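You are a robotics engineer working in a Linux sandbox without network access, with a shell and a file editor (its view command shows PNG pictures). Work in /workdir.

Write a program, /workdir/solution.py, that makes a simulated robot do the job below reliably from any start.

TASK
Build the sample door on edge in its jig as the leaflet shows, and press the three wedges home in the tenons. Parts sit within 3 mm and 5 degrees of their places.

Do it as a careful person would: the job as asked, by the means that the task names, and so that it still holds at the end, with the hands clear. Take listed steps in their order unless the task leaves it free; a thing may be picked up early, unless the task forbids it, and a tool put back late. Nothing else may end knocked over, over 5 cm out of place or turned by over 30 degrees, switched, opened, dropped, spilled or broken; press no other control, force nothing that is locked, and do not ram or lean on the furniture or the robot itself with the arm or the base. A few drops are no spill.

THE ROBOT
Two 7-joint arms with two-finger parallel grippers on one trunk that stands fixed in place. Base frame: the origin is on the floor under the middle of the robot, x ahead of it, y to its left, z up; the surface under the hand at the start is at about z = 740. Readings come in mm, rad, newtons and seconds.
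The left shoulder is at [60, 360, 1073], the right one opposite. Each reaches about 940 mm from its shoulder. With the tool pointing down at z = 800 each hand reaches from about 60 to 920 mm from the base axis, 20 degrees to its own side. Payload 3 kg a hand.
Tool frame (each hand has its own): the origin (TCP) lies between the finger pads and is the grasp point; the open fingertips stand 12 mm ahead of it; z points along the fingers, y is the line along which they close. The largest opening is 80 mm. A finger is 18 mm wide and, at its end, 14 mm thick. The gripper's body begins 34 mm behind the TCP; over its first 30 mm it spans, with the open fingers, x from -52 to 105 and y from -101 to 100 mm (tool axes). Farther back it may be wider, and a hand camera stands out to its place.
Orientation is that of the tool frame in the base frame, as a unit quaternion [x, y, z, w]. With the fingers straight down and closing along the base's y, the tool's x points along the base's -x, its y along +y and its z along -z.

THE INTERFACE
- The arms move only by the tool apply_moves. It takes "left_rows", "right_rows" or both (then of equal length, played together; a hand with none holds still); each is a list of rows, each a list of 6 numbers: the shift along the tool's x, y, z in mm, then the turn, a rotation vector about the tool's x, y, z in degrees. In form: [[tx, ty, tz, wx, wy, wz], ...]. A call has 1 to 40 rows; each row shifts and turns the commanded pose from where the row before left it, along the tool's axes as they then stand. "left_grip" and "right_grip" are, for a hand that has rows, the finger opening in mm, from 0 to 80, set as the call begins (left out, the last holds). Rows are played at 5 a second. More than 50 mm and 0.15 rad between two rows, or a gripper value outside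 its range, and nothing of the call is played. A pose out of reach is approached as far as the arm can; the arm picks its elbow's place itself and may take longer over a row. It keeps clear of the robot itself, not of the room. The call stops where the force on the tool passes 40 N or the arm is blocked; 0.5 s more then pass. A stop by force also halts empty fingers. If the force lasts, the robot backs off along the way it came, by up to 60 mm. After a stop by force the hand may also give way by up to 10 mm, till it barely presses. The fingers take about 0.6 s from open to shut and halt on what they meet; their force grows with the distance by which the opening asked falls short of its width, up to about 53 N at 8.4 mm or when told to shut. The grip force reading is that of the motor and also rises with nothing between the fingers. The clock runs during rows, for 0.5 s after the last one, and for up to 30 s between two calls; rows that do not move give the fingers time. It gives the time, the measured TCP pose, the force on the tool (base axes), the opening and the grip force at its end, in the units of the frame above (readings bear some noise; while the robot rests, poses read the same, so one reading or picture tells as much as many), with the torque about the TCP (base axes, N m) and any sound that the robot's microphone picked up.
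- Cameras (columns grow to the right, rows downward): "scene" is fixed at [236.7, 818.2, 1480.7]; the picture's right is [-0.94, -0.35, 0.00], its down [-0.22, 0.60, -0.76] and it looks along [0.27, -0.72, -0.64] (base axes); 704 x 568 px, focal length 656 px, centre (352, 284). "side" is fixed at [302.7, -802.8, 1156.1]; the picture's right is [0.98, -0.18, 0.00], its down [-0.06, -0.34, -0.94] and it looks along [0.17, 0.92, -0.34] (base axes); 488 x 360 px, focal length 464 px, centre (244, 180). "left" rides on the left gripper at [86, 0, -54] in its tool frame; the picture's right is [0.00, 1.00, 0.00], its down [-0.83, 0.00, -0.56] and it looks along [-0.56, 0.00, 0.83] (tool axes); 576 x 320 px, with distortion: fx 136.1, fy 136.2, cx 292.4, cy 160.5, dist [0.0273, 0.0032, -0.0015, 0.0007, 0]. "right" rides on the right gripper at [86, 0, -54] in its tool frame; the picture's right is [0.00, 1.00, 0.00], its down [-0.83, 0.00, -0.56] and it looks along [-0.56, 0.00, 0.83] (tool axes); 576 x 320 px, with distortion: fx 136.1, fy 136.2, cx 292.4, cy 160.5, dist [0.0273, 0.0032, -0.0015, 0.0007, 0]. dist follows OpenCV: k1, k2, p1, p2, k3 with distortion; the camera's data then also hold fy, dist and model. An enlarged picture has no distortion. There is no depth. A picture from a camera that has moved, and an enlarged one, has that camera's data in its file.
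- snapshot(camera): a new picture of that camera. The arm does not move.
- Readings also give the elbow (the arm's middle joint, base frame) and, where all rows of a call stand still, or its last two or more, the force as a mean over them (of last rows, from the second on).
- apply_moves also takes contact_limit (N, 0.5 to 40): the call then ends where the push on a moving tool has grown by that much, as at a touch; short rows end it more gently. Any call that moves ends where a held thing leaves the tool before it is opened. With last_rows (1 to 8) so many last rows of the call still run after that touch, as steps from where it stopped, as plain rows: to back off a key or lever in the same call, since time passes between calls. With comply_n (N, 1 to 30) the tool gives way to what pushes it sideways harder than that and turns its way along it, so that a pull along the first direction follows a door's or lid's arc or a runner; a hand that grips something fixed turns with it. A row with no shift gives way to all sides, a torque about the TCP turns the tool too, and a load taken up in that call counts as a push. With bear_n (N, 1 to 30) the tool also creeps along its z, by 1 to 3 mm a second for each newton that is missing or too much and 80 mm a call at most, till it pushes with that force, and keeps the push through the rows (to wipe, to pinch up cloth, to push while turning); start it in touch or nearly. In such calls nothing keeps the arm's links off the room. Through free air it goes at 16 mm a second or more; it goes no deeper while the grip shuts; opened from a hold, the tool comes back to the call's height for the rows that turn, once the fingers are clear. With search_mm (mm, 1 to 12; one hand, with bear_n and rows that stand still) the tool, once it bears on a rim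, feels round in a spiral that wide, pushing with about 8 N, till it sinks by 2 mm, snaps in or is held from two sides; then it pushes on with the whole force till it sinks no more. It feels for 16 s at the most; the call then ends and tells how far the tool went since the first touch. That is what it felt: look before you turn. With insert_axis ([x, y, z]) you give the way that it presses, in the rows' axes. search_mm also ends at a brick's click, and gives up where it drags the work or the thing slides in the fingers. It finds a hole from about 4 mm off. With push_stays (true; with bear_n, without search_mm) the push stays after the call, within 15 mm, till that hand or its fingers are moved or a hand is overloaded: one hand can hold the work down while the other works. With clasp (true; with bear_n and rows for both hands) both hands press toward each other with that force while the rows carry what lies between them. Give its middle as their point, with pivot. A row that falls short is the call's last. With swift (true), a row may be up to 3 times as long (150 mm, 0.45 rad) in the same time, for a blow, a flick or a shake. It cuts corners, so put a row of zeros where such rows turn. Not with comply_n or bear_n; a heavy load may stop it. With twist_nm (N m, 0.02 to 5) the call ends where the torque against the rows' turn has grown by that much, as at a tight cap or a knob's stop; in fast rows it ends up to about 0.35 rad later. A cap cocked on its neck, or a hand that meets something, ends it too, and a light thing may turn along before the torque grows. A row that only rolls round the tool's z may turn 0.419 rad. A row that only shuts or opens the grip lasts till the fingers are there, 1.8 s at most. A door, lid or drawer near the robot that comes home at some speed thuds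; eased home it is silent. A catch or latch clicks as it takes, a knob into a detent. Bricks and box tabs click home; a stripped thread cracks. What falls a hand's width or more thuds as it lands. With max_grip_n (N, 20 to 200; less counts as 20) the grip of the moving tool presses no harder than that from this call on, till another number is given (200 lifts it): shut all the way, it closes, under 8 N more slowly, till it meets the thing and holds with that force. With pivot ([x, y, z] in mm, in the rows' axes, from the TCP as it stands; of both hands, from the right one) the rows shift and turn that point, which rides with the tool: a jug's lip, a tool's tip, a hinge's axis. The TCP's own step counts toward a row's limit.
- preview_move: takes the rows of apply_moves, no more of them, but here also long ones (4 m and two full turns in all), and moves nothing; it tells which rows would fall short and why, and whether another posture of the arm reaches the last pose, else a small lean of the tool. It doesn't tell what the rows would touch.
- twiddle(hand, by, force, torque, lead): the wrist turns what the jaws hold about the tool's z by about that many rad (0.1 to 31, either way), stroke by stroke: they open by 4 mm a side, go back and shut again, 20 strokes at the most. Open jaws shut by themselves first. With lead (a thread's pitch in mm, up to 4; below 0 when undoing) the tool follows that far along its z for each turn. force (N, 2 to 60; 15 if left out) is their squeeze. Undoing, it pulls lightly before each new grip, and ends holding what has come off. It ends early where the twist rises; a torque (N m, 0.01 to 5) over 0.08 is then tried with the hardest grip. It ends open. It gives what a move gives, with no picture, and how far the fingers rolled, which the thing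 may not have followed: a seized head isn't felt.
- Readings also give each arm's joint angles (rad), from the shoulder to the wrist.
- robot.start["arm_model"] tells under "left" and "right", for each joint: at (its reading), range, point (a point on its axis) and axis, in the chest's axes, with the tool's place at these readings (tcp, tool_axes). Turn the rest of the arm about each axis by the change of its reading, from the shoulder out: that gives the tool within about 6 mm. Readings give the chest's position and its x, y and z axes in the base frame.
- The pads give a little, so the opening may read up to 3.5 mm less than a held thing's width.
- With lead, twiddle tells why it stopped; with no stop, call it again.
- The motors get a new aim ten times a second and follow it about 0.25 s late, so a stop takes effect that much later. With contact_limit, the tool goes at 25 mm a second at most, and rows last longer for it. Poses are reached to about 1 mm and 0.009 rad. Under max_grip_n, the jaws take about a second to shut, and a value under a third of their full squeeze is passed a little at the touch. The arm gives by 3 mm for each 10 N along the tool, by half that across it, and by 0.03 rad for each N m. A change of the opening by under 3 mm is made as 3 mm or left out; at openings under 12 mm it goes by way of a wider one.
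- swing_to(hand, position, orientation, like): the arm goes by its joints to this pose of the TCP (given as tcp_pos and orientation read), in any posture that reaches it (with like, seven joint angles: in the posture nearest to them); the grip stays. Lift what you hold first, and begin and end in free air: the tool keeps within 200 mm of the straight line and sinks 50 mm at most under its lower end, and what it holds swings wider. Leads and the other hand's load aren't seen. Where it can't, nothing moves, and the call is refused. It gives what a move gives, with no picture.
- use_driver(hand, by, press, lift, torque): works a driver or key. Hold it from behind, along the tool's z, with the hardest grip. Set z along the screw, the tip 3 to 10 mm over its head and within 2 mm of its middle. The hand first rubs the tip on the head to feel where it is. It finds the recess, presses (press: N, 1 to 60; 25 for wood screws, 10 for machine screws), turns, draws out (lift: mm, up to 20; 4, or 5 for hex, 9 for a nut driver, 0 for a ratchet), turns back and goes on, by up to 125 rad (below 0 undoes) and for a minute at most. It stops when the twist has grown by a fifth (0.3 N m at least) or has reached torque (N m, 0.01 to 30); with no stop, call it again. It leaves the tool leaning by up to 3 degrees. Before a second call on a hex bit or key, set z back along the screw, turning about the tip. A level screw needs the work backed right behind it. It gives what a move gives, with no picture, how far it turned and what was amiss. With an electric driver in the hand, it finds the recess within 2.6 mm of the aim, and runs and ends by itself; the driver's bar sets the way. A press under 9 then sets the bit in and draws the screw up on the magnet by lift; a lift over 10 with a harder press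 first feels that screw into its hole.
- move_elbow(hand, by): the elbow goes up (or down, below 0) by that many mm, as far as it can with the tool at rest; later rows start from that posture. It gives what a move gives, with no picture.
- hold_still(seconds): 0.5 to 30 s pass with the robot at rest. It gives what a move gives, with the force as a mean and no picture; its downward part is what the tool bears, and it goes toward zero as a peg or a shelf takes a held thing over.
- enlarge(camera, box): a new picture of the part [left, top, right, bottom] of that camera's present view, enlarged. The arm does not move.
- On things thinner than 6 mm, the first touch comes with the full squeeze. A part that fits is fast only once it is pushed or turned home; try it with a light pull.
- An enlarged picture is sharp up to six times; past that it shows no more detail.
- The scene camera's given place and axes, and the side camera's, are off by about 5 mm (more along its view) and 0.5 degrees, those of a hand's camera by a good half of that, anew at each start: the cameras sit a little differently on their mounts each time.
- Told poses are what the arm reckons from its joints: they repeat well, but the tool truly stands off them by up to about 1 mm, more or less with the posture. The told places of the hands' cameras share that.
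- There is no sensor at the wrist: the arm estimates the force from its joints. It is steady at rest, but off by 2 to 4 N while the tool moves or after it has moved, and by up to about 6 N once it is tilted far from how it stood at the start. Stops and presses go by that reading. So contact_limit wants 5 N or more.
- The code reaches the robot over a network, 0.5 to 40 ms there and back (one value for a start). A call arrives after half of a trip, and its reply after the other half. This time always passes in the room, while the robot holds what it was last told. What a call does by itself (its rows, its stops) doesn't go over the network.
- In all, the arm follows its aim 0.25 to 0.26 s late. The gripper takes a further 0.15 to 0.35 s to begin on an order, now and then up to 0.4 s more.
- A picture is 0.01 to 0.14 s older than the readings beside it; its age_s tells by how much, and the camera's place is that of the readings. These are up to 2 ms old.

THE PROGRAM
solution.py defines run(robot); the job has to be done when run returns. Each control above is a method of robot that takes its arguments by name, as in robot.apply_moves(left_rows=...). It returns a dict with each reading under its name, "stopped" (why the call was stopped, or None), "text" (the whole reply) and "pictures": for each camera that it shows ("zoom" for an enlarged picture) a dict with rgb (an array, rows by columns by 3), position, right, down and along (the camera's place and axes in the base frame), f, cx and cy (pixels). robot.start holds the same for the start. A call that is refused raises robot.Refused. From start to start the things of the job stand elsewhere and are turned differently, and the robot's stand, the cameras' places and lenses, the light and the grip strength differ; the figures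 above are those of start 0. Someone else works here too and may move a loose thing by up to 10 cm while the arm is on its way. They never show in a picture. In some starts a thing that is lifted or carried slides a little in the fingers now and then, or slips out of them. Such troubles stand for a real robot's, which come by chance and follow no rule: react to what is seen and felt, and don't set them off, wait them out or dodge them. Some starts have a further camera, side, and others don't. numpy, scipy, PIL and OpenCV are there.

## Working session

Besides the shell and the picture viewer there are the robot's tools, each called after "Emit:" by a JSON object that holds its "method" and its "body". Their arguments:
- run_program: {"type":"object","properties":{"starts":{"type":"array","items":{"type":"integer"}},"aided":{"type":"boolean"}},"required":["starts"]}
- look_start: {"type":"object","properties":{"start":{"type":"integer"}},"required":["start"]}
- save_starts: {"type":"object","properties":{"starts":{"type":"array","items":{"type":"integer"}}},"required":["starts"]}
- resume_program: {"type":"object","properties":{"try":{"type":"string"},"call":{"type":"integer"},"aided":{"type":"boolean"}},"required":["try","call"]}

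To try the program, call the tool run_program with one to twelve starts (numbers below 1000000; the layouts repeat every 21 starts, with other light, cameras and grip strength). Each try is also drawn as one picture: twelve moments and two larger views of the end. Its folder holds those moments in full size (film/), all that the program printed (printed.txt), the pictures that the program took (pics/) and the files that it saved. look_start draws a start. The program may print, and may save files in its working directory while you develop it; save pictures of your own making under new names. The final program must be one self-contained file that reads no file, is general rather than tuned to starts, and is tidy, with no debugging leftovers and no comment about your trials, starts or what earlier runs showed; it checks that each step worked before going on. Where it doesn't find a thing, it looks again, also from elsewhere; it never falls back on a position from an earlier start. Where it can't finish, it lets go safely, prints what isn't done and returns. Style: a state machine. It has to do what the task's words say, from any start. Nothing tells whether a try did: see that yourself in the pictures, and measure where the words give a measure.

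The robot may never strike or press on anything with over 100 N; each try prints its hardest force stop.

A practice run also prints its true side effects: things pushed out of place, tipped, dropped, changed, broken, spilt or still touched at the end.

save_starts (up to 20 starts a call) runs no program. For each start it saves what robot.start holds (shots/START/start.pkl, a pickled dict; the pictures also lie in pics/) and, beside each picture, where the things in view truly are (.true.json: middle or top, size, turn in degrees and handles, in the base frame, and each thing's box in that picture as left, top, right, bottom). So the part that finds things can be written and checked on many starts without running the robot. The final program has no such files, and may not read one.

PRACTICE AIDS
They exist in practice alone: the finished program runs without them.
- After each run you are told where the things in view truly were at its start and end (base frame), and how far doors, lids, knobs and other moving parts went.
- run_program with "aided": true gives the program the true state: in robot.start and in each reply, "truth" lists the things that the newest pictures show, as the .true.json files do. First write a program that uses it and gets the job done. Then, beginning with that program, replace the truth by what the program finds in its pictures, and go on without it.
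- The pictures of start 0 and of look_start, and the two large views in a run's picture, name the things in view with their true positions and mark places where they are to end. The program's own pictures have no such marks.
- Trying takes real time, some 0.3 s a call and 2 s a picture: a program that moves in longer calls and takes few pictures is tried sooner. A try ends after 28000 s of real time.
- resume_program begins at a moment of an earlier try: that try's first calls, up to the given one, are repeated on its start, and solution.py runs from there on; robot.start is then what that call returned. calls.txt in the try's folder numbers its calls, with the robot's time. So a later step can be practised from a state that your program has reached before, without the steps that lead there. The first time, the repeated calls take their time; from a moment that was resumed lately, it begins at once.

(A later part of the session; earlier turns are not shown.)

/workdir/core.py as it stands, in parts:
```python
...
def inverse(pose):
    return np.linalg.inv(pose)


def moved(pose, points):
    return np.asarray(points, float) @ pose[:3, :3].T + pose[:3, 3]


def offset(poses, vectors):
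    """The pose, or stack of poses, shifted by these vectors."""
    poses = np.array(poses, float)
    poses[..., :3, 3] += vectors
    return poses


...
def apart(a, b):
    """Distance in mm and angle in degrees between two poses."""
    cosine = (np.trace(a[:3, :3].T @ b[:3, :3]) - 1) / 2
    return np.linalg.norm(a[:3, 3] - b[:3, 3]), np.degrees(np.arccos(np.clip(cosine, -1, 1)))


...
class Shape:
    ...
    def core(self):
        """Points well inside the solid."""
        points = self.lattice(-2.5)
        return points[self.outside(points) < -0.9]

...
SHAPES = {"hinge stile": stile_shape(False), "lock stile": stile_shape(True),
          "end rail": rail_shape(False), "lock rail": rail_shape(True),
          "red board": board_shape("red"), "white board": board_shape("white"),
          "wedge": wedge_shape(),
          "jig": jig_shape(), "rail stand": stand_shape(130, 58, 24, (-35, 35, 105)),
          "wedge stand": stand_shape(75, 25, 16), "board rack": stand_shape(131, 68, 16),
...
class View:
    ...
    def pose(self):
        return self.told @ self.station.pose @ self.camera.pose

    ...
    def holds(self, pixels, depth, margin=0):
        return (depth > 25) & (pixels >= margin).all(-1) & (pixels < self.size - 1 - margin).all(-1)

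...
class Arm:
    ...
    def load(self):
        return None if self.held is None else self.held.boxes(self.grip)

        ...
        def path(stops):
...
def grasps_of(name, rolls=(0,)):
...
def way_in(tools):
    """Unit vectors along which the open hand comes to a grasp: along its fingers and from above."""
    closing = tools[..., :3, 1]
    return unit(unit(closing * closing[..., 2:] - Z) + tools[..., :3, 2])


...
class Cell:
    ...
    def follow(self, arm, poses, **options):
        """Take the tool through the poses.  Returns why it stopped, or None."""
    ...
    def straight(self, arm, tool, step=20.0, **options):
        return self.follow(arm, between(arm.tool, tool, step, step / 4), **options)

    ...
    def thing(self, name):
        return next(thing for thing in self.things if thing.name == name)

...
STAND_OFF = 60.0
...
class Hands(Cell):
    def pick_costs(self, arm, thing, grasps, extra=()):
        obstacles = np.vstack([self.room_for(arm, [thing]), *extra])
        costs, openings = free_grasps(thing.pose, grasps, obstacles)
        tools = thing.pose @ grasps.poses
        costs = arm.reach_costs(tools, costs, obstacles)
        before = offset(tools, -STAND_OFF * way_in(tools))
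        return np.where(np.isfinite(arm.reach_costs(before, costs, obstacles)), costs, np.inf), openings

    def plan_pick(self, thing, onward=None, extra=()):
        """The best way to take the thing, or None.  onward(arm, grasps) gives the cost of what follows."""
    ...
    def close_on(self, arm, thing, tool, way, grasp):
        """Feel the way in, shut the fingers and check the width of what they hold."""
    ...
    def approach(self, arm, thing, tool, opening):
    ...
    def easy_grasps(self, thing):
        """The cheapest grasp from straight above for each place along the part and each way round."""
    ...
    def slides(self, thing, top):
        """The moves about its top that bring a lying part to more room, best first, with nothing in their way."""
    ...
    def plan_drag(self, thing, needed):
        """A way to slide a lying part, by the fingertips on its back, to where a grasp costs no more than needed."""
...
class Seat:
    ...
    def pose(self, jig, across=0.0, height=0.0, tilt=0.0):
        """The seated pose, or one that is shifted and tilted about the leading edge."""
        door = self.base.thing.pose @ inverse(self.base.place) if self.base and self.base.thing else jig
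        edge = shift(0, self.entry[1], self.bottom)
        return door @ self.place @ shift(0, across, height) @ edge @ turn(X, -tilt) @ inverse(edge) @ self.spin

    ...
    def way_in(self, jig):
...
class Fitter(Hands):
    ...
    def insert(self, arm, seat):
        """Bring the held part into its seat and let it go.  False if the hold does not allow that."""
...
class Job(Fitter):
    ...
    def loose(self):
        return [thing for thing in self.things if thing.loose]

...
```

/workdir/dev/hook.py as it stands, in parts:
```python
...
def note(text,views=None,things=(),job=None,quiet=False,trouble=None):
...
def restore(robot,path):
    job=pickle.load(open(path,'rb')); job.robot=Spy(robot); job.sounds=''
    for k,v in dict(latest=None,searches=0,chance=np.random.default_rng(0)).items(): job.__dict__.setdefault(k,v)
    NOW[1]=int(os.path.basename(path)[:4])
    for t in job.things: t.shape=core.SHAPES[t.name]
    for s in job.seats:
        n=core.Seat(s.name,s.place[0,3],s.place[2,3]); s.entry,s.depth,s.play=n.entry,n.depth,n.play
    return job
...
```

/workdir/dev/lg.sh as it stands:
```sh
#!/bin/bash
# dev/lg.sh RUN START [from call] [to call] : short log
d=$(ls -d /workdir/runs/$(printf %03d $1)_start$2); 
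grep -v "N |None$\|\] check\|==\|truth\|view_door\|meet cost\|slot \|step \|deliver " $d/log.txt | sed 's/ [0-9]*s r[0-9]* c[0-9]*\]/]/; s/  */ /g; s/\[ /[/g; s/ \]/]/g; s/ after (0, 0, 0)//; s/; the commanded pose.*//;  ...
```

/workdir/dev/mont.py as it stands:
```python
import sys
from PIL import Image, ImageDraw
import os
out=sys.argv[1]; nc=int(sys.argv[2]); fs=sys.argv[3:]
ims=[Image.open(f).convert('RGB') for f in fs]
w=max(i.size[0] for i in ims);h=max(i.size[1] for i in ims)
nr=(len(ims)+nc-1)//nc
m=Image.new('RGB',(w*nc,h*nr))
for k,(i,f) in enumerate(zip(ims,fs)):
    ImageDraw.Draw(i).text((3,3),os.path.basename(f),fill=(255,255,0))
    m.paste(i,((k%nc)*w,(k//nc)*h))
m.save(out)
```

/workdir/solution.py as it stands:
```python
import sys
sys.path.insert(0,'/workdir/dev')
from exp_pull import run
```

```bash
cd /workdir && cut -c1-200 runs/039_start40/log.txt | tail -22; ls runs/039_start40/pics | grep png; python dev/mont.py /tmp/m.png 2 $(ls runs/039_start40/pics/*zoom.png | tail -4)
```

```text
[54 0s r1 c1] spot -100 0 cost 0.32 gap 16 z [ 0.22  0.23 -0.95] maxgap 17.75436265810316
[61 42s r8 c1] confirm lock rail q 0.85 moved [0.7 0.2] #ov/001
[67 54s r27 c1] start A [ 0. -0. -0.  0.  0.  0.] f [0. 0. 0.] open 8.6 B -10.2 f [0. 0. 0.]
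[68 56s r29 c1] touch A [ 0.88  0.31  0.53  0.03  0.   -0.11] f [ 3.1 -1.1  0.4] open 8.6 B 0.6 f [-3.5  0.7  3.4]
[69 57s r31 c1] 3 None A [ 1.29  0.58  0.67  0.2   0.01 -0.3 ] f [ 5.7 -0.9  0.3] open 8.6 B 1.5 f [-6.2  0.9  3.5]
[70 58s r33 c1] 6 None A [ 2.23  0.29  1.2   0.32  0.14 -0.74] f [ 8.8 -0.7  0.1] open 8.6 B 4.6 f [-9.2  1.8  5.6]
[71 59s r35 c1] 9 None A [ 2.68  0.01  1.79  0.52  0.26 -1.03] f [10.7 -1.   0.1] open 8.6 B 6.9 f [-10.7   0.9   6.2]
[72 60s r37 c1] 12 None A [ 3.48 -0.76  2.08  0.75  0.27 -1.44] f [10.5 -1.8 -0.1] open 9.0 B 9.5 f [-10.8   1.6   7.3]
[73 61s r39 c1] 15 None A [ 3.72 -1.18  2.19  0.86  0.41 -1.4 ] f [12.3 -1.4 -0.1] open 9.0 B 10.8 f [-12.9   2.    7.7]
[74 62s r40 c1] 18 None A [ 3.71 -1.54  2.74  1.31  0.28 -1.76] f [12.3 -1.  -0.4] open 9.0 B 15.0 f [-13.1  -0.5   8.1]
[75 62s r42 c1] 21 None A [ 3.97 -1.56  2.89  1.31  0.39 -1.76] f [13.6 -1.7 -0.6] open 9.0 B 16.0 f [-13.7  -0.7   8.8]
[76 63s r44 c1] 24 None A [ 3.56 -1.76  2.98  1.53  0.27 -1.71] f [12.2 -1.  -0.6] open 9.4 B 18.7 f [-13.   -1.    8.5]
[77 64s r45 c1] 27 None A [ 3.44 -2.07  3.12  1.66  0.16 -1.79] f [12.5 -0.1 -0.5] open 9.8 B 21.3 f [-13.3  -1.7   8.1]
[78 65s r46 c1] 30 None A [ 3.12 -2.34  3.03  1.8   0.16 -1.87] f [12.   0.1 -0.7] open 10.1 B 24.2 f [-12.2  -2.6   7.7]
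[79 66s r48 c1] 33 None A [ 3.2  -2.45  3.07  1.83  0.17 -1.98] f [12.1  0.  -0.7] open 10.1 B 25.1 f [-12.6  -1.8   8.8]
[80 67s r49 c1] 36 None A [ 2.97 -2.64  3.04  1.83  0.17 -1.98] f [11.9  0.3 -0.8] open 10.5 B 28.4 f [-13.1  -1.9   7.4]
[81 67s r50 c1] 39 None A [ 2.92 -2.75  3.11  1.94  0.16 -1.95] f [12.3 -0.1 -0.5] open 10.5 B 30.3 f [-12.1  -1.9   7. ]
[82 68s r52 c1] 42 None A [ 2.92 -2.65  3.12  1.94  0.16 -1.95] f [12.2  0.6 -0.6] open 10.5 B 31.3 f [-18.4  -2.5   9.2]
[83 69s r54 c1] 45 None A [ 2.92 -2.75  3.11  1.94  0.16 -1.95] f [13.1 -0.3 -0.6] open 10.5 B 31.7 f [-24.6  -1.3  12.7]
[84 70s r55 c1]    > apply_moves stopped in row 2 (right hand): the force on the tool passed its limit at 45 N (the readings are from after the stop); the commanded pose is now the measured one |None
[84 70s r55 c1] 48 stopped in row 2 (right hand): the force on the tool passed its limit at 45 N (the readings are from after the stop); the commanded pose is now the measured one A [ 5.32 -4.83  4.82
[85 71s r58 c1] back A [ 3.81 -2.97  2.92  2.77  0.   -1.97] f [-1.2 -0.2  1.1] open 8.6 B -7.4 f [ 1.5 -1.2 -2. ]
061_zoom.png
068_zoom.png
069_zoom.png
082_zoom.png
087_zoom.png
093_zoom.png
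098_zoom.png
102_zoom.png
104_zoom.png
```

View /tmp/m.png

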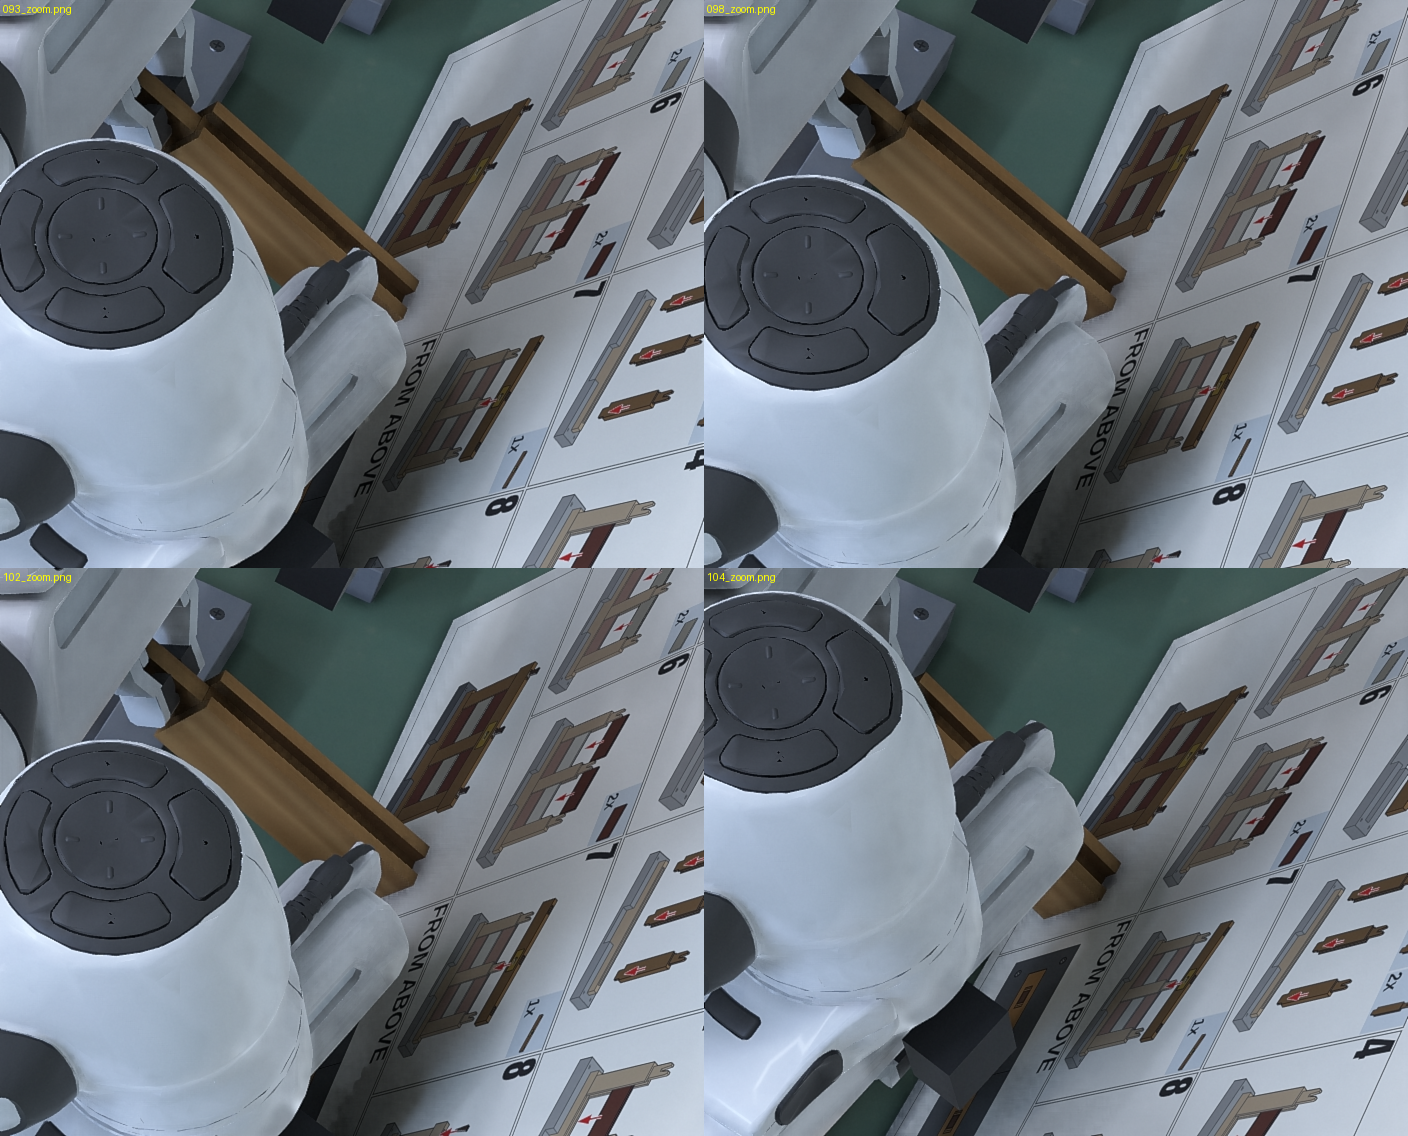

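```bash
cd /workdir && cat > dev/exp_slide.py <<'E'
from hook import *
from core import *
def run(robot):
    j=restore(robot,'/workdir/runs/037_start40/st/0054.pkl'); A,B=j.arms
    rail=max(j.loose(),key=lambda t:t.pose[2,3]); leaf=j.thing('leaflet')
    g=grasps_of(rail.name); g=g[np.flatnonzero((g.holds[:,2,3]<-30)&(g.widths==22))]
    c,o=j.pick_costs(A,rail,g); c+=g.holds[:,2,3]/10; i=c.argmin(); tool=rail.pose@g.poses[i]
    note(f'pick {c[i]} {g.poses[i][:3,3]} z {tool[:3,2]}')
    j.approach(A,rail,offset(tool,-STAND_OFF*way_in(tool)),o[i]); tool=rail.pose@g.poses[i]
    j.close_on(A,rail,tool,way_in(tool),g[i]); a0,fa=A.tool,A.force
    def show(t): note(f'{t} A {(A.tool-a0)[:3,3]} f {A.force-fa} open {A.opening}')
    robot.enlarge(camera='side',box=SC)
    for k in range(3):
        j.follow(A,[A.tool]*40,bear_n=10*(k+1),insert_axis=(-A.tool[2,:3]).tolist()); show(k)
        robot.enlarge(camera='side',box=SC)
    j.straight(A,a0); show('back'); robot.enlarge(camera='side',box=SC)
SC=[240,147,322,207]
E
sed -i 's/exp_pull/exp_slide/' solution.py
```

```text
(no output)
```

Emit:
{"method": "resume_program", "body": {"try": "037_start40", "call": 54}}

```text
start 40: the program crashed; ended at 61 s after 10 calls; force stops 0; side effects: none; picture: runs/040_start40/film.png
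truly, at the start (base frame, mm): hinge stile middle [572.0, 132.0, 758.0], turned -100.0 degrees; lock stile middle [456.0, -8.0, 758.0], turned -95.0 degrees; end rail middle [740.0, -7.0, 758.0], turned 147.0 degrees; lock rail middle [743.0, 112.0, 818.0], turned -179.0 degrees; end rail middle [819.0, 432.0, 751.0], turned -120.0 degrees; red door board middle [501.0, -230.0, 767.0], turned -90.0 degrees; red door board middle [633.0, -230.0, 767.0], turned -90.0 degrees; white door board middle [589.0, -230.0, 767.0], turned -90.0 degrees; white door board middle [721.0, -230.0, 767.0], turned -90.0 degrees; red door board middle [545.0, -230.0, 767.0], turned -90.0 degrees; red door board middle [677.0, -230.0, 767.0], turned -90.0 degrees; tenon wedge middle [568.0, 475.0, 763.0], turned -90.0 degrees; tenon wedge middle [616.0, 475.0, 763.0], turned -90.0 degrees; tenon wedge middle [664.0, 475.0, 763.0], turned -90.0 degrees; leaflet middle [872.0, 68.0, 873.0], turned -97.0 degrees
truly, at the end (base frame, mm): hinge stile middle [572.0, 132.0, 758.0], turned -100.0 degrees; lock stile middle [456.0, -8.0, 758.0], turned -95.0 degrees; end rail middle [740.0, -7.0, 758.0], turned 147.0 degrees; lock rail middle [743.0, 112.0, 818.0], turned -179.0 degrees; end rail middle [819.0, 432.0, 751.0], turned -120.0 degrees; red door board middle [501.0, -230.0, 767.0], turned -90.0 degrees; red door board middle [633.0, -230.0, 767.0], turned -90.0 degrees; white door board middle [589.0, -230.0, 767.0], turned -90.0 degrees; white door board middle [721.0, -230.0, 767.0], turned -90.0 degrees; red door board middle [545.0, -230.0, 767.0], turned -90.0 degrees; red door board middle [677.0, -230.0, 767.0], turned -90.0 degrees; tenon wedge middle [568.0, 475.0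, 763.0], turned -90.0 degrees; tenon wedge middle [616.0, 475.0, 763.0], turned -90.0 degrees; tenon wedge middle [664.0, 475.0, 763.0], turned -90.0 degrees
Traceback (most recent call last):
  File "/workdir/dev/exp_slide.py", line 10, in run
    j.close_on(A,rail,tool,way_in(tool),g[i]); a0,fa=A.tool,A.force
    ~~~~~~~~~~^^^^^^^^^^^^^^^^^^^^^^^^^^^^^^^
  File "/workdir/core.py", line 1649, in close_on
    raise Lost(f"the fingers did not get the {thing.name}")
core.Lost: the fingers did not get the lock rail
```

```bash
cd /workdir && cat runs/040_start40/log.txt | cut -c1-200; tail -12 runs/040_start40/calls.txt; cat runs/040_start40/quiet.txt | cut -c1-250
```

```text
[54 0s r0 c0] pick inf [  0.    0.  -60.5] z [-0.86  0.11  0.5 ]
[60 54s r15 c0]    > apply_moves left hand out of reach, approached as far as the arm can: row 13 (row 13: the arm is stretched; short by 9.0 mm and 0.017 rad) |None
[61 54s r16 c0]    > apply_moves left hand out of reach, approached as far as the arm can: row 1 (row 1: the arm is stretched; short by 8.0 mm and 0.017 rad) |None
53 30.7 s enlarge
54 30.7 s enlarge
55 30.8 s preview_move
56 33.8 s apply_moves
57 34.5 s apply_moves
58 35.8 s apply_moves
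59 49.1 s apply_moves
60 53.7 s apply_moves
61 54.4 s apply_moves
62 55.2 s apply_moves
63 56.5 s apply_moves
64 61.4 s apply_moves
56 travel right left 1.7 0.6 joints [-0.49 -1.01  0.1   2.72  0.08  1.43 -0.46] planned [-0.17 -1.02 -0.14  2.72 -0.12  1.44 -0.22]
```

```bash
cd /workdir; for s in 37 38 39; do echo "--- $s"; dev/lg.sh 37 $s | grep -B3 -A2 "TROUBLE\|leant\|out of reach" | cut -c1-180 | grep -v "found\|missing\|^--"; done | head -90
```

```text
--- 37
[82] > apply_moves stopped in row 7 (left hand): the force on the tool changed by as much as was asked
[85] fetch lock rail at [572.16 155.1 751.86] right cost 1.4 grasp [0. -7. 64.] z [0.02 -0. -1.] width 22.0 opening 48.0
[92] confirm lock rail q 0.21 moved [2.8 1.8] #004
[92] TROUBLE the lock rail is not where it was
[134] leaflet 0.93 moved [6.5 0.4]
--- 38
[118] grip lock rail q 0.83 opening 21.0 change [0.05 0.5 0.17 0.02 0.04 -0.31] #009
[124] groove side 1 q 0.76 n 36 dark [0.83 0.86 0.93] #010
[130] groove side -1 q 0.14 n 36 dark [-0.4 -0.25 0.01] #011
[130] TROUBLE the rail's side cannot be made out
[132] grip lock rail q 0.85 opening 21.0 change [0.67 0.11 0.19 0.05 -4.8 0.37] #012
[137] groove side 1 q 0.71 n 35 dark [0.68 0.72 0.77] #013
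[146] groove side -1 q 0.57 n 36 dark [0.05 0.08 0.09] #014
[149] > apply_moves heard: thud stopped in row 19 (left hand): the held thing left the tool
[149] TROUBLE the end rail has left the fingers
[192] leaflet 0.92 moved [5.7 1.2]
[329] groove side 1 q 0.60 n 31 dark [0.82 0.92 1.] #035
[334] groove side -1 q 0.49 n 31 dark [-0.02 0.03 0.07] #036
[337] > apply_moves heard: thud stopped in row 9 (right hand): the held thing left the tool
[337] TROUBLE the end rail has left the fingers
[383] leaflet 0.89 moved [5.3 0.3]
[464] fetch red board at [583.29 -229.56 766.12] right cost 0.2 grasp [-16. 0. 20.] z [0. -0. -1.] width 9.0 opening 35.0
[468] confirm red board q 0.79 moved [1.5 0.9] #051
[471] > apply_moves stopped in row 2 (right hand): the held thing left the tool
[471] TROUBLE the red board has left the fingers
[514] leaflet 0.93 moved [6.9 1.1]
[514] fetch red board at [583.73 -230.41 766.] right cost 0.2 grasp [-16. 0. 20.] z [-0. 0. -1.] width 9.0 opening 35.0
[518] confirm red board q 0.33 moved [1.9 0.8] #052
[518] TROUBLE the red board is not where it was
[563] leaflet 0.92 moved [6.1 1.2]
[702] fetch red board at [450.7 -229.6 766.42] left cost 0.0 grasp [0. 0. 16.5] z [-0.01 -0. -1.] width 9.0 opening 35.0
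[711] confirm red board q 0.80 moved [2. 0.9] #068
[715] > apply_moves stopped in row 3 (left hand): the held thing left the tool
[715] TROUBLE the red board has left the fingers
[756] leaflet 0.88 moved [6.2 0.6]
[756] seen red board 66.0 q 1.00 colour 0.69 181 off [-0. 0. 0. -0. 0. -0.]
--- 39
[149] fetch lock rail at [626.97 260.42 750.96] left cost 1.1 grasp [0. -10.5 -35.] z [0.04 0. -1.] width 36.0 opening 62.0
[157] confirm lock rail q 0.82 moved [1.7 2.] #015
[158] > apply_moves stopped in row 9 (left hand): the force on the tool changed by as much as was asked
[159] TROUBLE the fingers met something beside the lock rail
[200] leaflet 0.92 moved [4.8 0.5]
```

```bash
cd /workdir && dev/lg.sh 37 39 140 225 | cut -c1-200; grep -n "^\[15[6-9]" runs/037_start39/log.txt | cut -c1-250; python dev/mont.py /tmp/m.png 1 runs/037_start39/ov/015.jpg runs/037_start39/ov/016.jpg
```

```text
[140] grip lock rail q 0.84 opening 9.1 change [0.01 -0. -0.04 -0.01 -0.01 -0.07] #012
[140] line_up lock rail 0.0 right error [0.29 -1.11 -0.58 -0.13 -0.04 0.06] #013
[141] entered 0 None at [-0.87 -0.15 0.5 0.11 0.14 -0.11] force [-1.9 1.8 0.]
[142] lowered drop 0.0 at [-0.37 -1.09 -0.9 0.19 0.11 0.27] force [-5. 1. 15.9]
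[149] seen lock rail 0.0 q 0.81 colour 1.00 123 off [0.42 0.04 0.81 0.39 0.09 -0.09]
[149] fetch lock rail at [626.97 260.42 750.96] left cost 1.1 grasp [0. -10.5 -35.] z [0.04 0. -1.] width 36.0 opening 62.0
[157] confirm lock rail q 0.82 moved [1.7 2.] #015
[158] > apply_moves stopped in row 9 (left hand): the force on the tool changed by as much as was asked
[159] TROUBLE the fingers met something beside the lock rail
[200] leaflet 0.92 moved [4.8 0.5]
[200] found lock stile 0.80 [340.16 -80.13 758.37] [0. -0. 1.]
[200] found end rail 0.74 [693.96 226.86 751.2] [0.01 1. -0.]
[200] found end rail 0.49 [414.55 379.62 762.02] [-0.02 0.99 0.14]
[200] missing []
[200] fetch end rail at [693.96 226.86 751.2] left cost 0.9 grasp [0. 7. -10.] z [0.01 0. -1.] width 36.0 opening 62.0
[208] confirm end rail q 0.86 moved [1.1 0.4] #016
[214] grip end rail q 0.87 opening 35.3 change [0.12 0.83 -0.24 0.01 0.05 0.09] #017
[219] groove side 1 q 0.79 n 29 dark [0.67 0.73 0.85] #018
[224] groove side -1 q 0.62 n 29 dark [0.03 0.06 0.08] #019
68:[157 191s r331 c43] confirm lock rail q 0.82 moved [1.7 2. ] #ov/015
69:[158 194s r334 c43]    > apply_moves stopped in row 9 (left hand): the force on the tool changed by as much as was asked; the commanded pose now lies on the row's line, as far along as the tool got |None
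70:[159 195s r335 c43] TROUBLE the fingers met something beside the lock rail
71:[159 195s r335 c43] == recover
72:[159 195s r335 c43] == search
```

View /tmp/m.png

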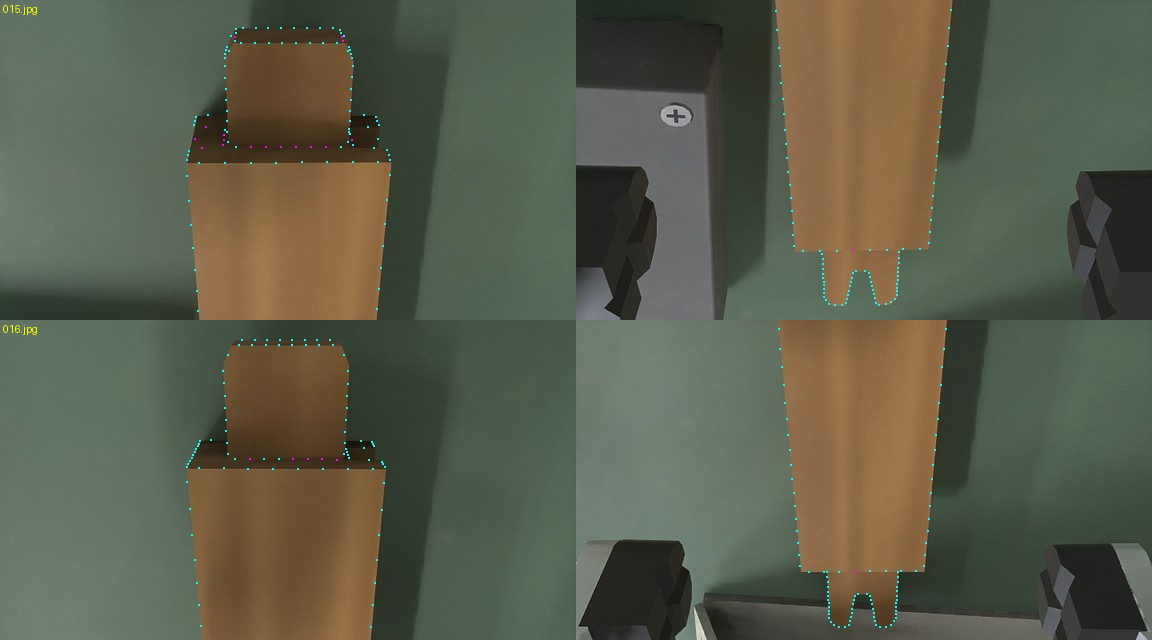

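```bash
cd /workdir && grep -n "SCATTER\|TROUBLE\|FAIL\|OK" /tmp/f1.txt | cut -c1-160 | head -50; grep -n -A22 "SCATTER" /tmp/f1.txt | head -40 | cut -c1-170; sed -n 110,190p src/40_arm.py
```

```text
28:SCATTER white board at [ -73.2 -166.6    4.6]
29:TROUBLE slipped
36:TROUBLE the left hand does not get to its next place
38:TROUBLE the left hand does not get to its next place
40:TROUBLE the left hand does not get to its next place
42:TROUBLE the left hand does not get to its next place
44:TROUBLE the left hand does not get to its next place
56:TROUBLE the left hand does not get to its next place
140:11 FAIL lock stile calls 272 cpu 448 drops 1 {'slide': 1, 'put_aside': 7, 'search': 3, 'recover': 7} passes 4 worst 8.0 ['slipped', 'the left hand does not 
145:SCATTER hinge stile at [-77.6 -64.   18. ]
146:TROUBLE slipped
157:SCATTER lock rail at [-64.5  55.2  18. ]
158:TROUBLE slipped
178:SCATTER white board at [ -62.1 -173.4    4.5]
179:TROUBLE slipped
199:SCATTER wedge at [-27.4 210.3   4.3]
200:TROUBLE slipped
238:SCATTER wedge at [-64.6 117.2   4.3]
239:TROUBLE slipped
241:TROUBLE the wedge cannot be grasped
243:TROUBLE the wedge cannot be grasped
245:TROUBLE the wedge cannot be grasped
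247:TROUBLE the wedge cannot be grasped
249:TROUBLE the wedge cannot be grasped
251:TROUBLE the wedge cannot be grasped
253:TROUBLE the wedge cannot be grasped
255:TROUBLE the wedge cannot be grasped
257:0 FAIL wedge calls 461 cpu 148 drops 5 {'slide': 2, 'put_aside': 7, 'search': 13, 'recover': 13} passes 5 worst 2.3 ['slipped', 'the wedge cannot be grasped
28:SCATTER white board at [ -73.2 -166.6    4.6]
29-TROUBLE slipped
30-step white board hindering []
31-fetch white board at [ 437.5 -230.4  766. ] left cost 0.5 grasp [16.   0.  23.5] z [-0. -0. -1.] width 9.0 opening 35.0
32-deliver white board left options [0.2 2.5 4.5]
33-step white board hindering []
34-fetch lock stile at [364.6  40.1 757.3] left cost 0.0 grasp [0.  0.  3.5] z [ 0. -0. -1.] width 22.0 opening 48.0
35-no way for left
36-TROUBLE the left hand does not get to its next place
37-no way for left
38-TROUBLE the left hand does not get to its next place
39-no way for left
40-TROUBLE the left hand does not get to its next place
41-no way for left
42-TROUBLE the left hand does not get to its next place
43-no way for left
44-TROUBLE the left hand does not get to its next place
45-no way for left
46-no way for left
47-no way for left
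48-no way for left
49-no way for left
50-no way for left
--
145:SCATTER hinge stile at [-77.6 -64.   18. ]
146-TROUBLE slipped
147-step hinge stile hindering []
148-fetch hinge stile at [477.3 -44.3 758.1] right cost 0.5 grasp [-42.3   0.  -10.1] z [-0.   0.3 -1. ] width 22.0 opening 48.0
149-deliver hinge stile right options [inf  2.  4.]
150-deliver hinge stile left options [0.  5.7 4. ]
151-step end rail hindering []
152-fetch end rail at [729.  436.5 751.2] left cost 0.9 grasp [  0.   7. -10.] z [ 0.  0. -1.] width 36.0 opening 62.0
153-deliver end rail left options [inf 2.2 4.2]
154-deliver end rail right options [0.  inf 4.2]
155-step lock rail hindering []
156-fetch lock rail at [408.  184.6 751.5] left cost 0.9 grasp [  0.  -7. -80.] z [ 0.  0. -1.] width 22.0 opening 48.0
157:SCATTER lock rail at [-64.5  55.2  18. ]
158-TROUBLE slipped
159-step lock rail hindering []
160-fetch lock rail at [490.6  75.  758.1] left cost 0.3 grasp [10.5  0.  38. ] z [-0. -0. -1.] width 22.0 opening 48.0
        """For rows of joint angles, boxes round the upper arm, the forearm and the wrist."""
        shoulder, elbow, wrist = self.forward(joints)[1][:, [0, 3, 4]].transpose(1, 0, 2)
        along = unit(wrist - elbow)
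        return np.stack([rod_box(shoulder, elbow, 70), rod_box(elbow - 60 * along, wrist - 150 * along, 70),
                         rod_box(wrist - 150 * along, wrist + 55 * along, 72)], 1)

    def boxes(self, tool=None, joints=None):
        """Boxes round the whole arm, as it stands or in the given posture."""
        tool, joints = (self.tool, self.joints) if tool is None else (tool, joints)
        return np.vstack([moved_boxes(tool, hand_boxes(self.opening)), self.link_boxes(joints)[0], self.base_box()])

    def base_box(self):
        return rod_box(self.pivots[0] - 340 * Z, self.pivots[0] + 70 * Z, 95)

    def gaps(self, tools, obstacles, opening=None, load=None, joints=None):
        """For each tool pose, the least gap from the obstacles to the hand, its load and (with joints) the links."""
        tools = np.reshape(tools, (-1, 4, 4))
        sets = [moved_boxes(tools, hand_boxes(self.opening if opening is None else opening))]
        if load is not None:
            sets.append(moved_boxes(tools, load))
        if joints is not None:
            sets.append(self.link_boxes(joints)[:, 1:])
        return least_gaps(np.concatenate(sets, 1), obstacles)

    def load(self):
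        return None if self.held is None else self.held.boxes(self.grip)

    def plain_detours(self, ends):
        """Lists of postures to go by between two postures: none, then higher ones, then random ones."""
        yield []
        tools = self.forward(ends)[0]
        for height, back in itertools.product((0, 50, 110, 180), (0, 80, 160)):
            lifted = [shift(-back, 0, tools[:, 2, 3].max() + height - tool[2, 3]) @ tool for tool in tools]
            joints, reached = self.solve(lifted, ends)
            yield from (joints[pick] for pick in ([0], [1], [0, 1]) if reached[pick].all())
        chance = np.random.default_rng(0)
        yield from (ends + chance.normal(0, spread, (2, 7)) for spread in np.linspace(0.15, 0.5, 80))

    def winding_detours(self, goal, path):
        """Ever longer chains of random postures, for getting out of a corner."""
        chance, chains = np.random.default_rng(0), [[self.joints]]
        for _ in range(600):
            chain = chains[int(len(chains) * chance.random() ** 0.5)]
            step = chain[-1] + 0.1 * (goal - chain[-1]) + chance.normal(0, 0.15, 7)
            if path([chain[-1], step]) is not None:
                chains.append(chain + [step])
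                yield chains[-1][1:]

    def routes(self, goal, obstacles, winding=False):
        """Paths of tool poses that lead to the goal posture clear of the obstacles, the plainest first."""
        ends = np.array([self.joints, goal])
        gaps = self.gaps(self.forward(ends)[0], obstacles, None, self.load(), ends)
        needed = np.clip(0.85 * gaps.min(), 0.3, 15)

        def path(stops):
            stops = np.clip(stops, self.low, self.high)
            joints = np.vstack([np.linspace(a, b, 2 + int(self.travel(a, b) / 12))[1:]
                                for a, b in zip(stops, stops[1:])])
            tools = self.forward(joints)[0]
            least = np.where(np.abs(joints - self.joints).max(1) < 0.08, min(needed, gaps[0]), needed)
            free = all((self.gaps(tools[k::3], obstacles, None, self.load(), joints[k::3]) >= least[k::3]).all()
                       for k in range(min(3, len(tools))))
            return tools if free else None

        if gaps[1] >= needed:
            for via in itertools.chain(self.plain_detours(ends), self.winding_detours(goal, path) if winding else ()):
                if (tools := path([self.joints, *via, goal])) is not None:
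                    yield tools

    def travel(self, a, b):
        """Roughly how far the hand's corners move between two postures."""
        tools = self.forward(np.linspace(a, b, 5))[0]
        return sum(max(d, 3.5 * angle) for d, angle in map(apart, tools, tools[1:]))
```

```bash
cd /workdir && cat > /tmp/t1.py <<'E'
import sys,pickle,time
sys.path.insert(0,'/workdir')
import numpy as np, core
from core import *
np.set_printoptions(precision=2,suppress=True,linewidth=200)
core.note=lambda t,**k:print(t)
j=pickle.load(open('/tmp/fake0.pkl','rb'))
for t in j.things: t.shape=SHAPES[t.name]
for t in j.loose(): print(t.name,moved(inverse(j.bench),t.pose[:3,3]),t.pose[:3,2],t.attempts)
w=j.loose()[0]
print(j.plan_pick(w))
top=w.pose[:3,3]+4.3*Z
s=j.slides(w,top); print(len(s))
for m in s[:8]: print((m@w.pose-w.pose)[:3,3],apart(m,np.eye(4))[1])
print(len(j.easy_grasps(w).poses))
print(j.plan_drag(w,np.inf))
E
OMP_NUM_THREADS=1 python /tmp/t1.py
```

```text
wedge [-64.62 117.22   4.32] [0.99 0.12 0.  ] []
None
3317
[-30.   0.   0.] 0.0
[-30.  12.   0.] 0.0
[-30. -12.   0.] 0.0
[-24.   0.   0.] 6.000000000000026
[-24.  12.   0.] 6.000000000000026
[-24. -12.   0.] 6.000000000000026
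[-36.   0.   0.] 0.0
[-36. -12.   0.] 0.0
2
None
```

```bash
cd /workdir && for f in runs/0*/log.txt; do grep -H "left the tool\|left the fingers" $f | grep -v INJECT | grep "left the tool" | while read l; do n=$(echo "$l" | sed 's/.*log.txt:\[\([0-9]*\) .*/\1/'); d=$(dirname $f); prev=$(awk -v n=$n '{m=substr($1,2)+0; if(m<n && ($0 ~ /\] (confirm|pass_on q)/)) p=$0} END{print p}' $f | cut -c1-60); echo "$(basename $d) | $prev | $(echo "$l" | sed 's/.*log.txt://' | cut -c1-90)"; done; done | sed 's/ r[0-9]* c[0-9]*//g; s/  */ /g'
```

```text
018_start5 | [99 130s] confirm hinge stile q 0.84 moved [0.9 0.3 | [104 136s] > apply_moves stopped in row 3 (right hand): the held thing left th
018_start5 | [99 130s] confirm hinge stile q 0.84 moved [0.9 0.3 | [104 136s] TROUBLE the right hand was stopped as it rose: stopped in row 3 (right
023_start5 | [60 76s] confirm end rail q 0.77 moved [3.6 0.6] #o | [64 81s] > apply_moves stopped in row 2 (right hand): the held thing left the 
032_start30 | [381 604s] confirm white board q 0.73 moved [2.6 0 | [384 610s] > apply_moves stopped in row 2 (left hand): the held thing left th
035_start32 | [66 65s] confirm lock stile q 0.88 moved [0.7 0.4] | [75 78s] > apply_moves stopped in row 4 (left hand): the held thing left the t
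035_start32 | [163 189s] confirm hinge stile q 0.84 moved [0.9 0. | [167 197s] > apply_moves stopped in row 3 (left hand): the held thing left the
035_start36 | [392 584s] confirm white board q 0.75 moved [1.8 | [396 592s] > apply_moves stopped in row 3 (right hand): the held thing left 
035_start36 | [444 634s] confirm white board q 0.75 moved [1.9 | [448 641s] > apply_moves stopped in row 3 (right hand): the held thing left 
037_start38 | [112 124s] confirm lock rail q 0.85 moved [0.3 0.2] | [149 181s] > apply_moves heard: thud stopped in row 19 (left hand): the held t
037_start38 | [318 410s] confirm end rail q 0.87 moved [1.7 0.1] | [337 436s] > apply_moves heard: thud stopped in row 9 (right hand): the held t
037_start38 | [468 608s] confirm red board q 0.79 moved [1.5 0.9 | [471 614s] > apply_moves stopped in row 2 (right hand): the held thing left t
037_start38 | [711 873s] confirm red board q 0.80 moved [2. 0. | [715 880s] > apply_moves stopped in row 3 (left hand): the held thing left t
```

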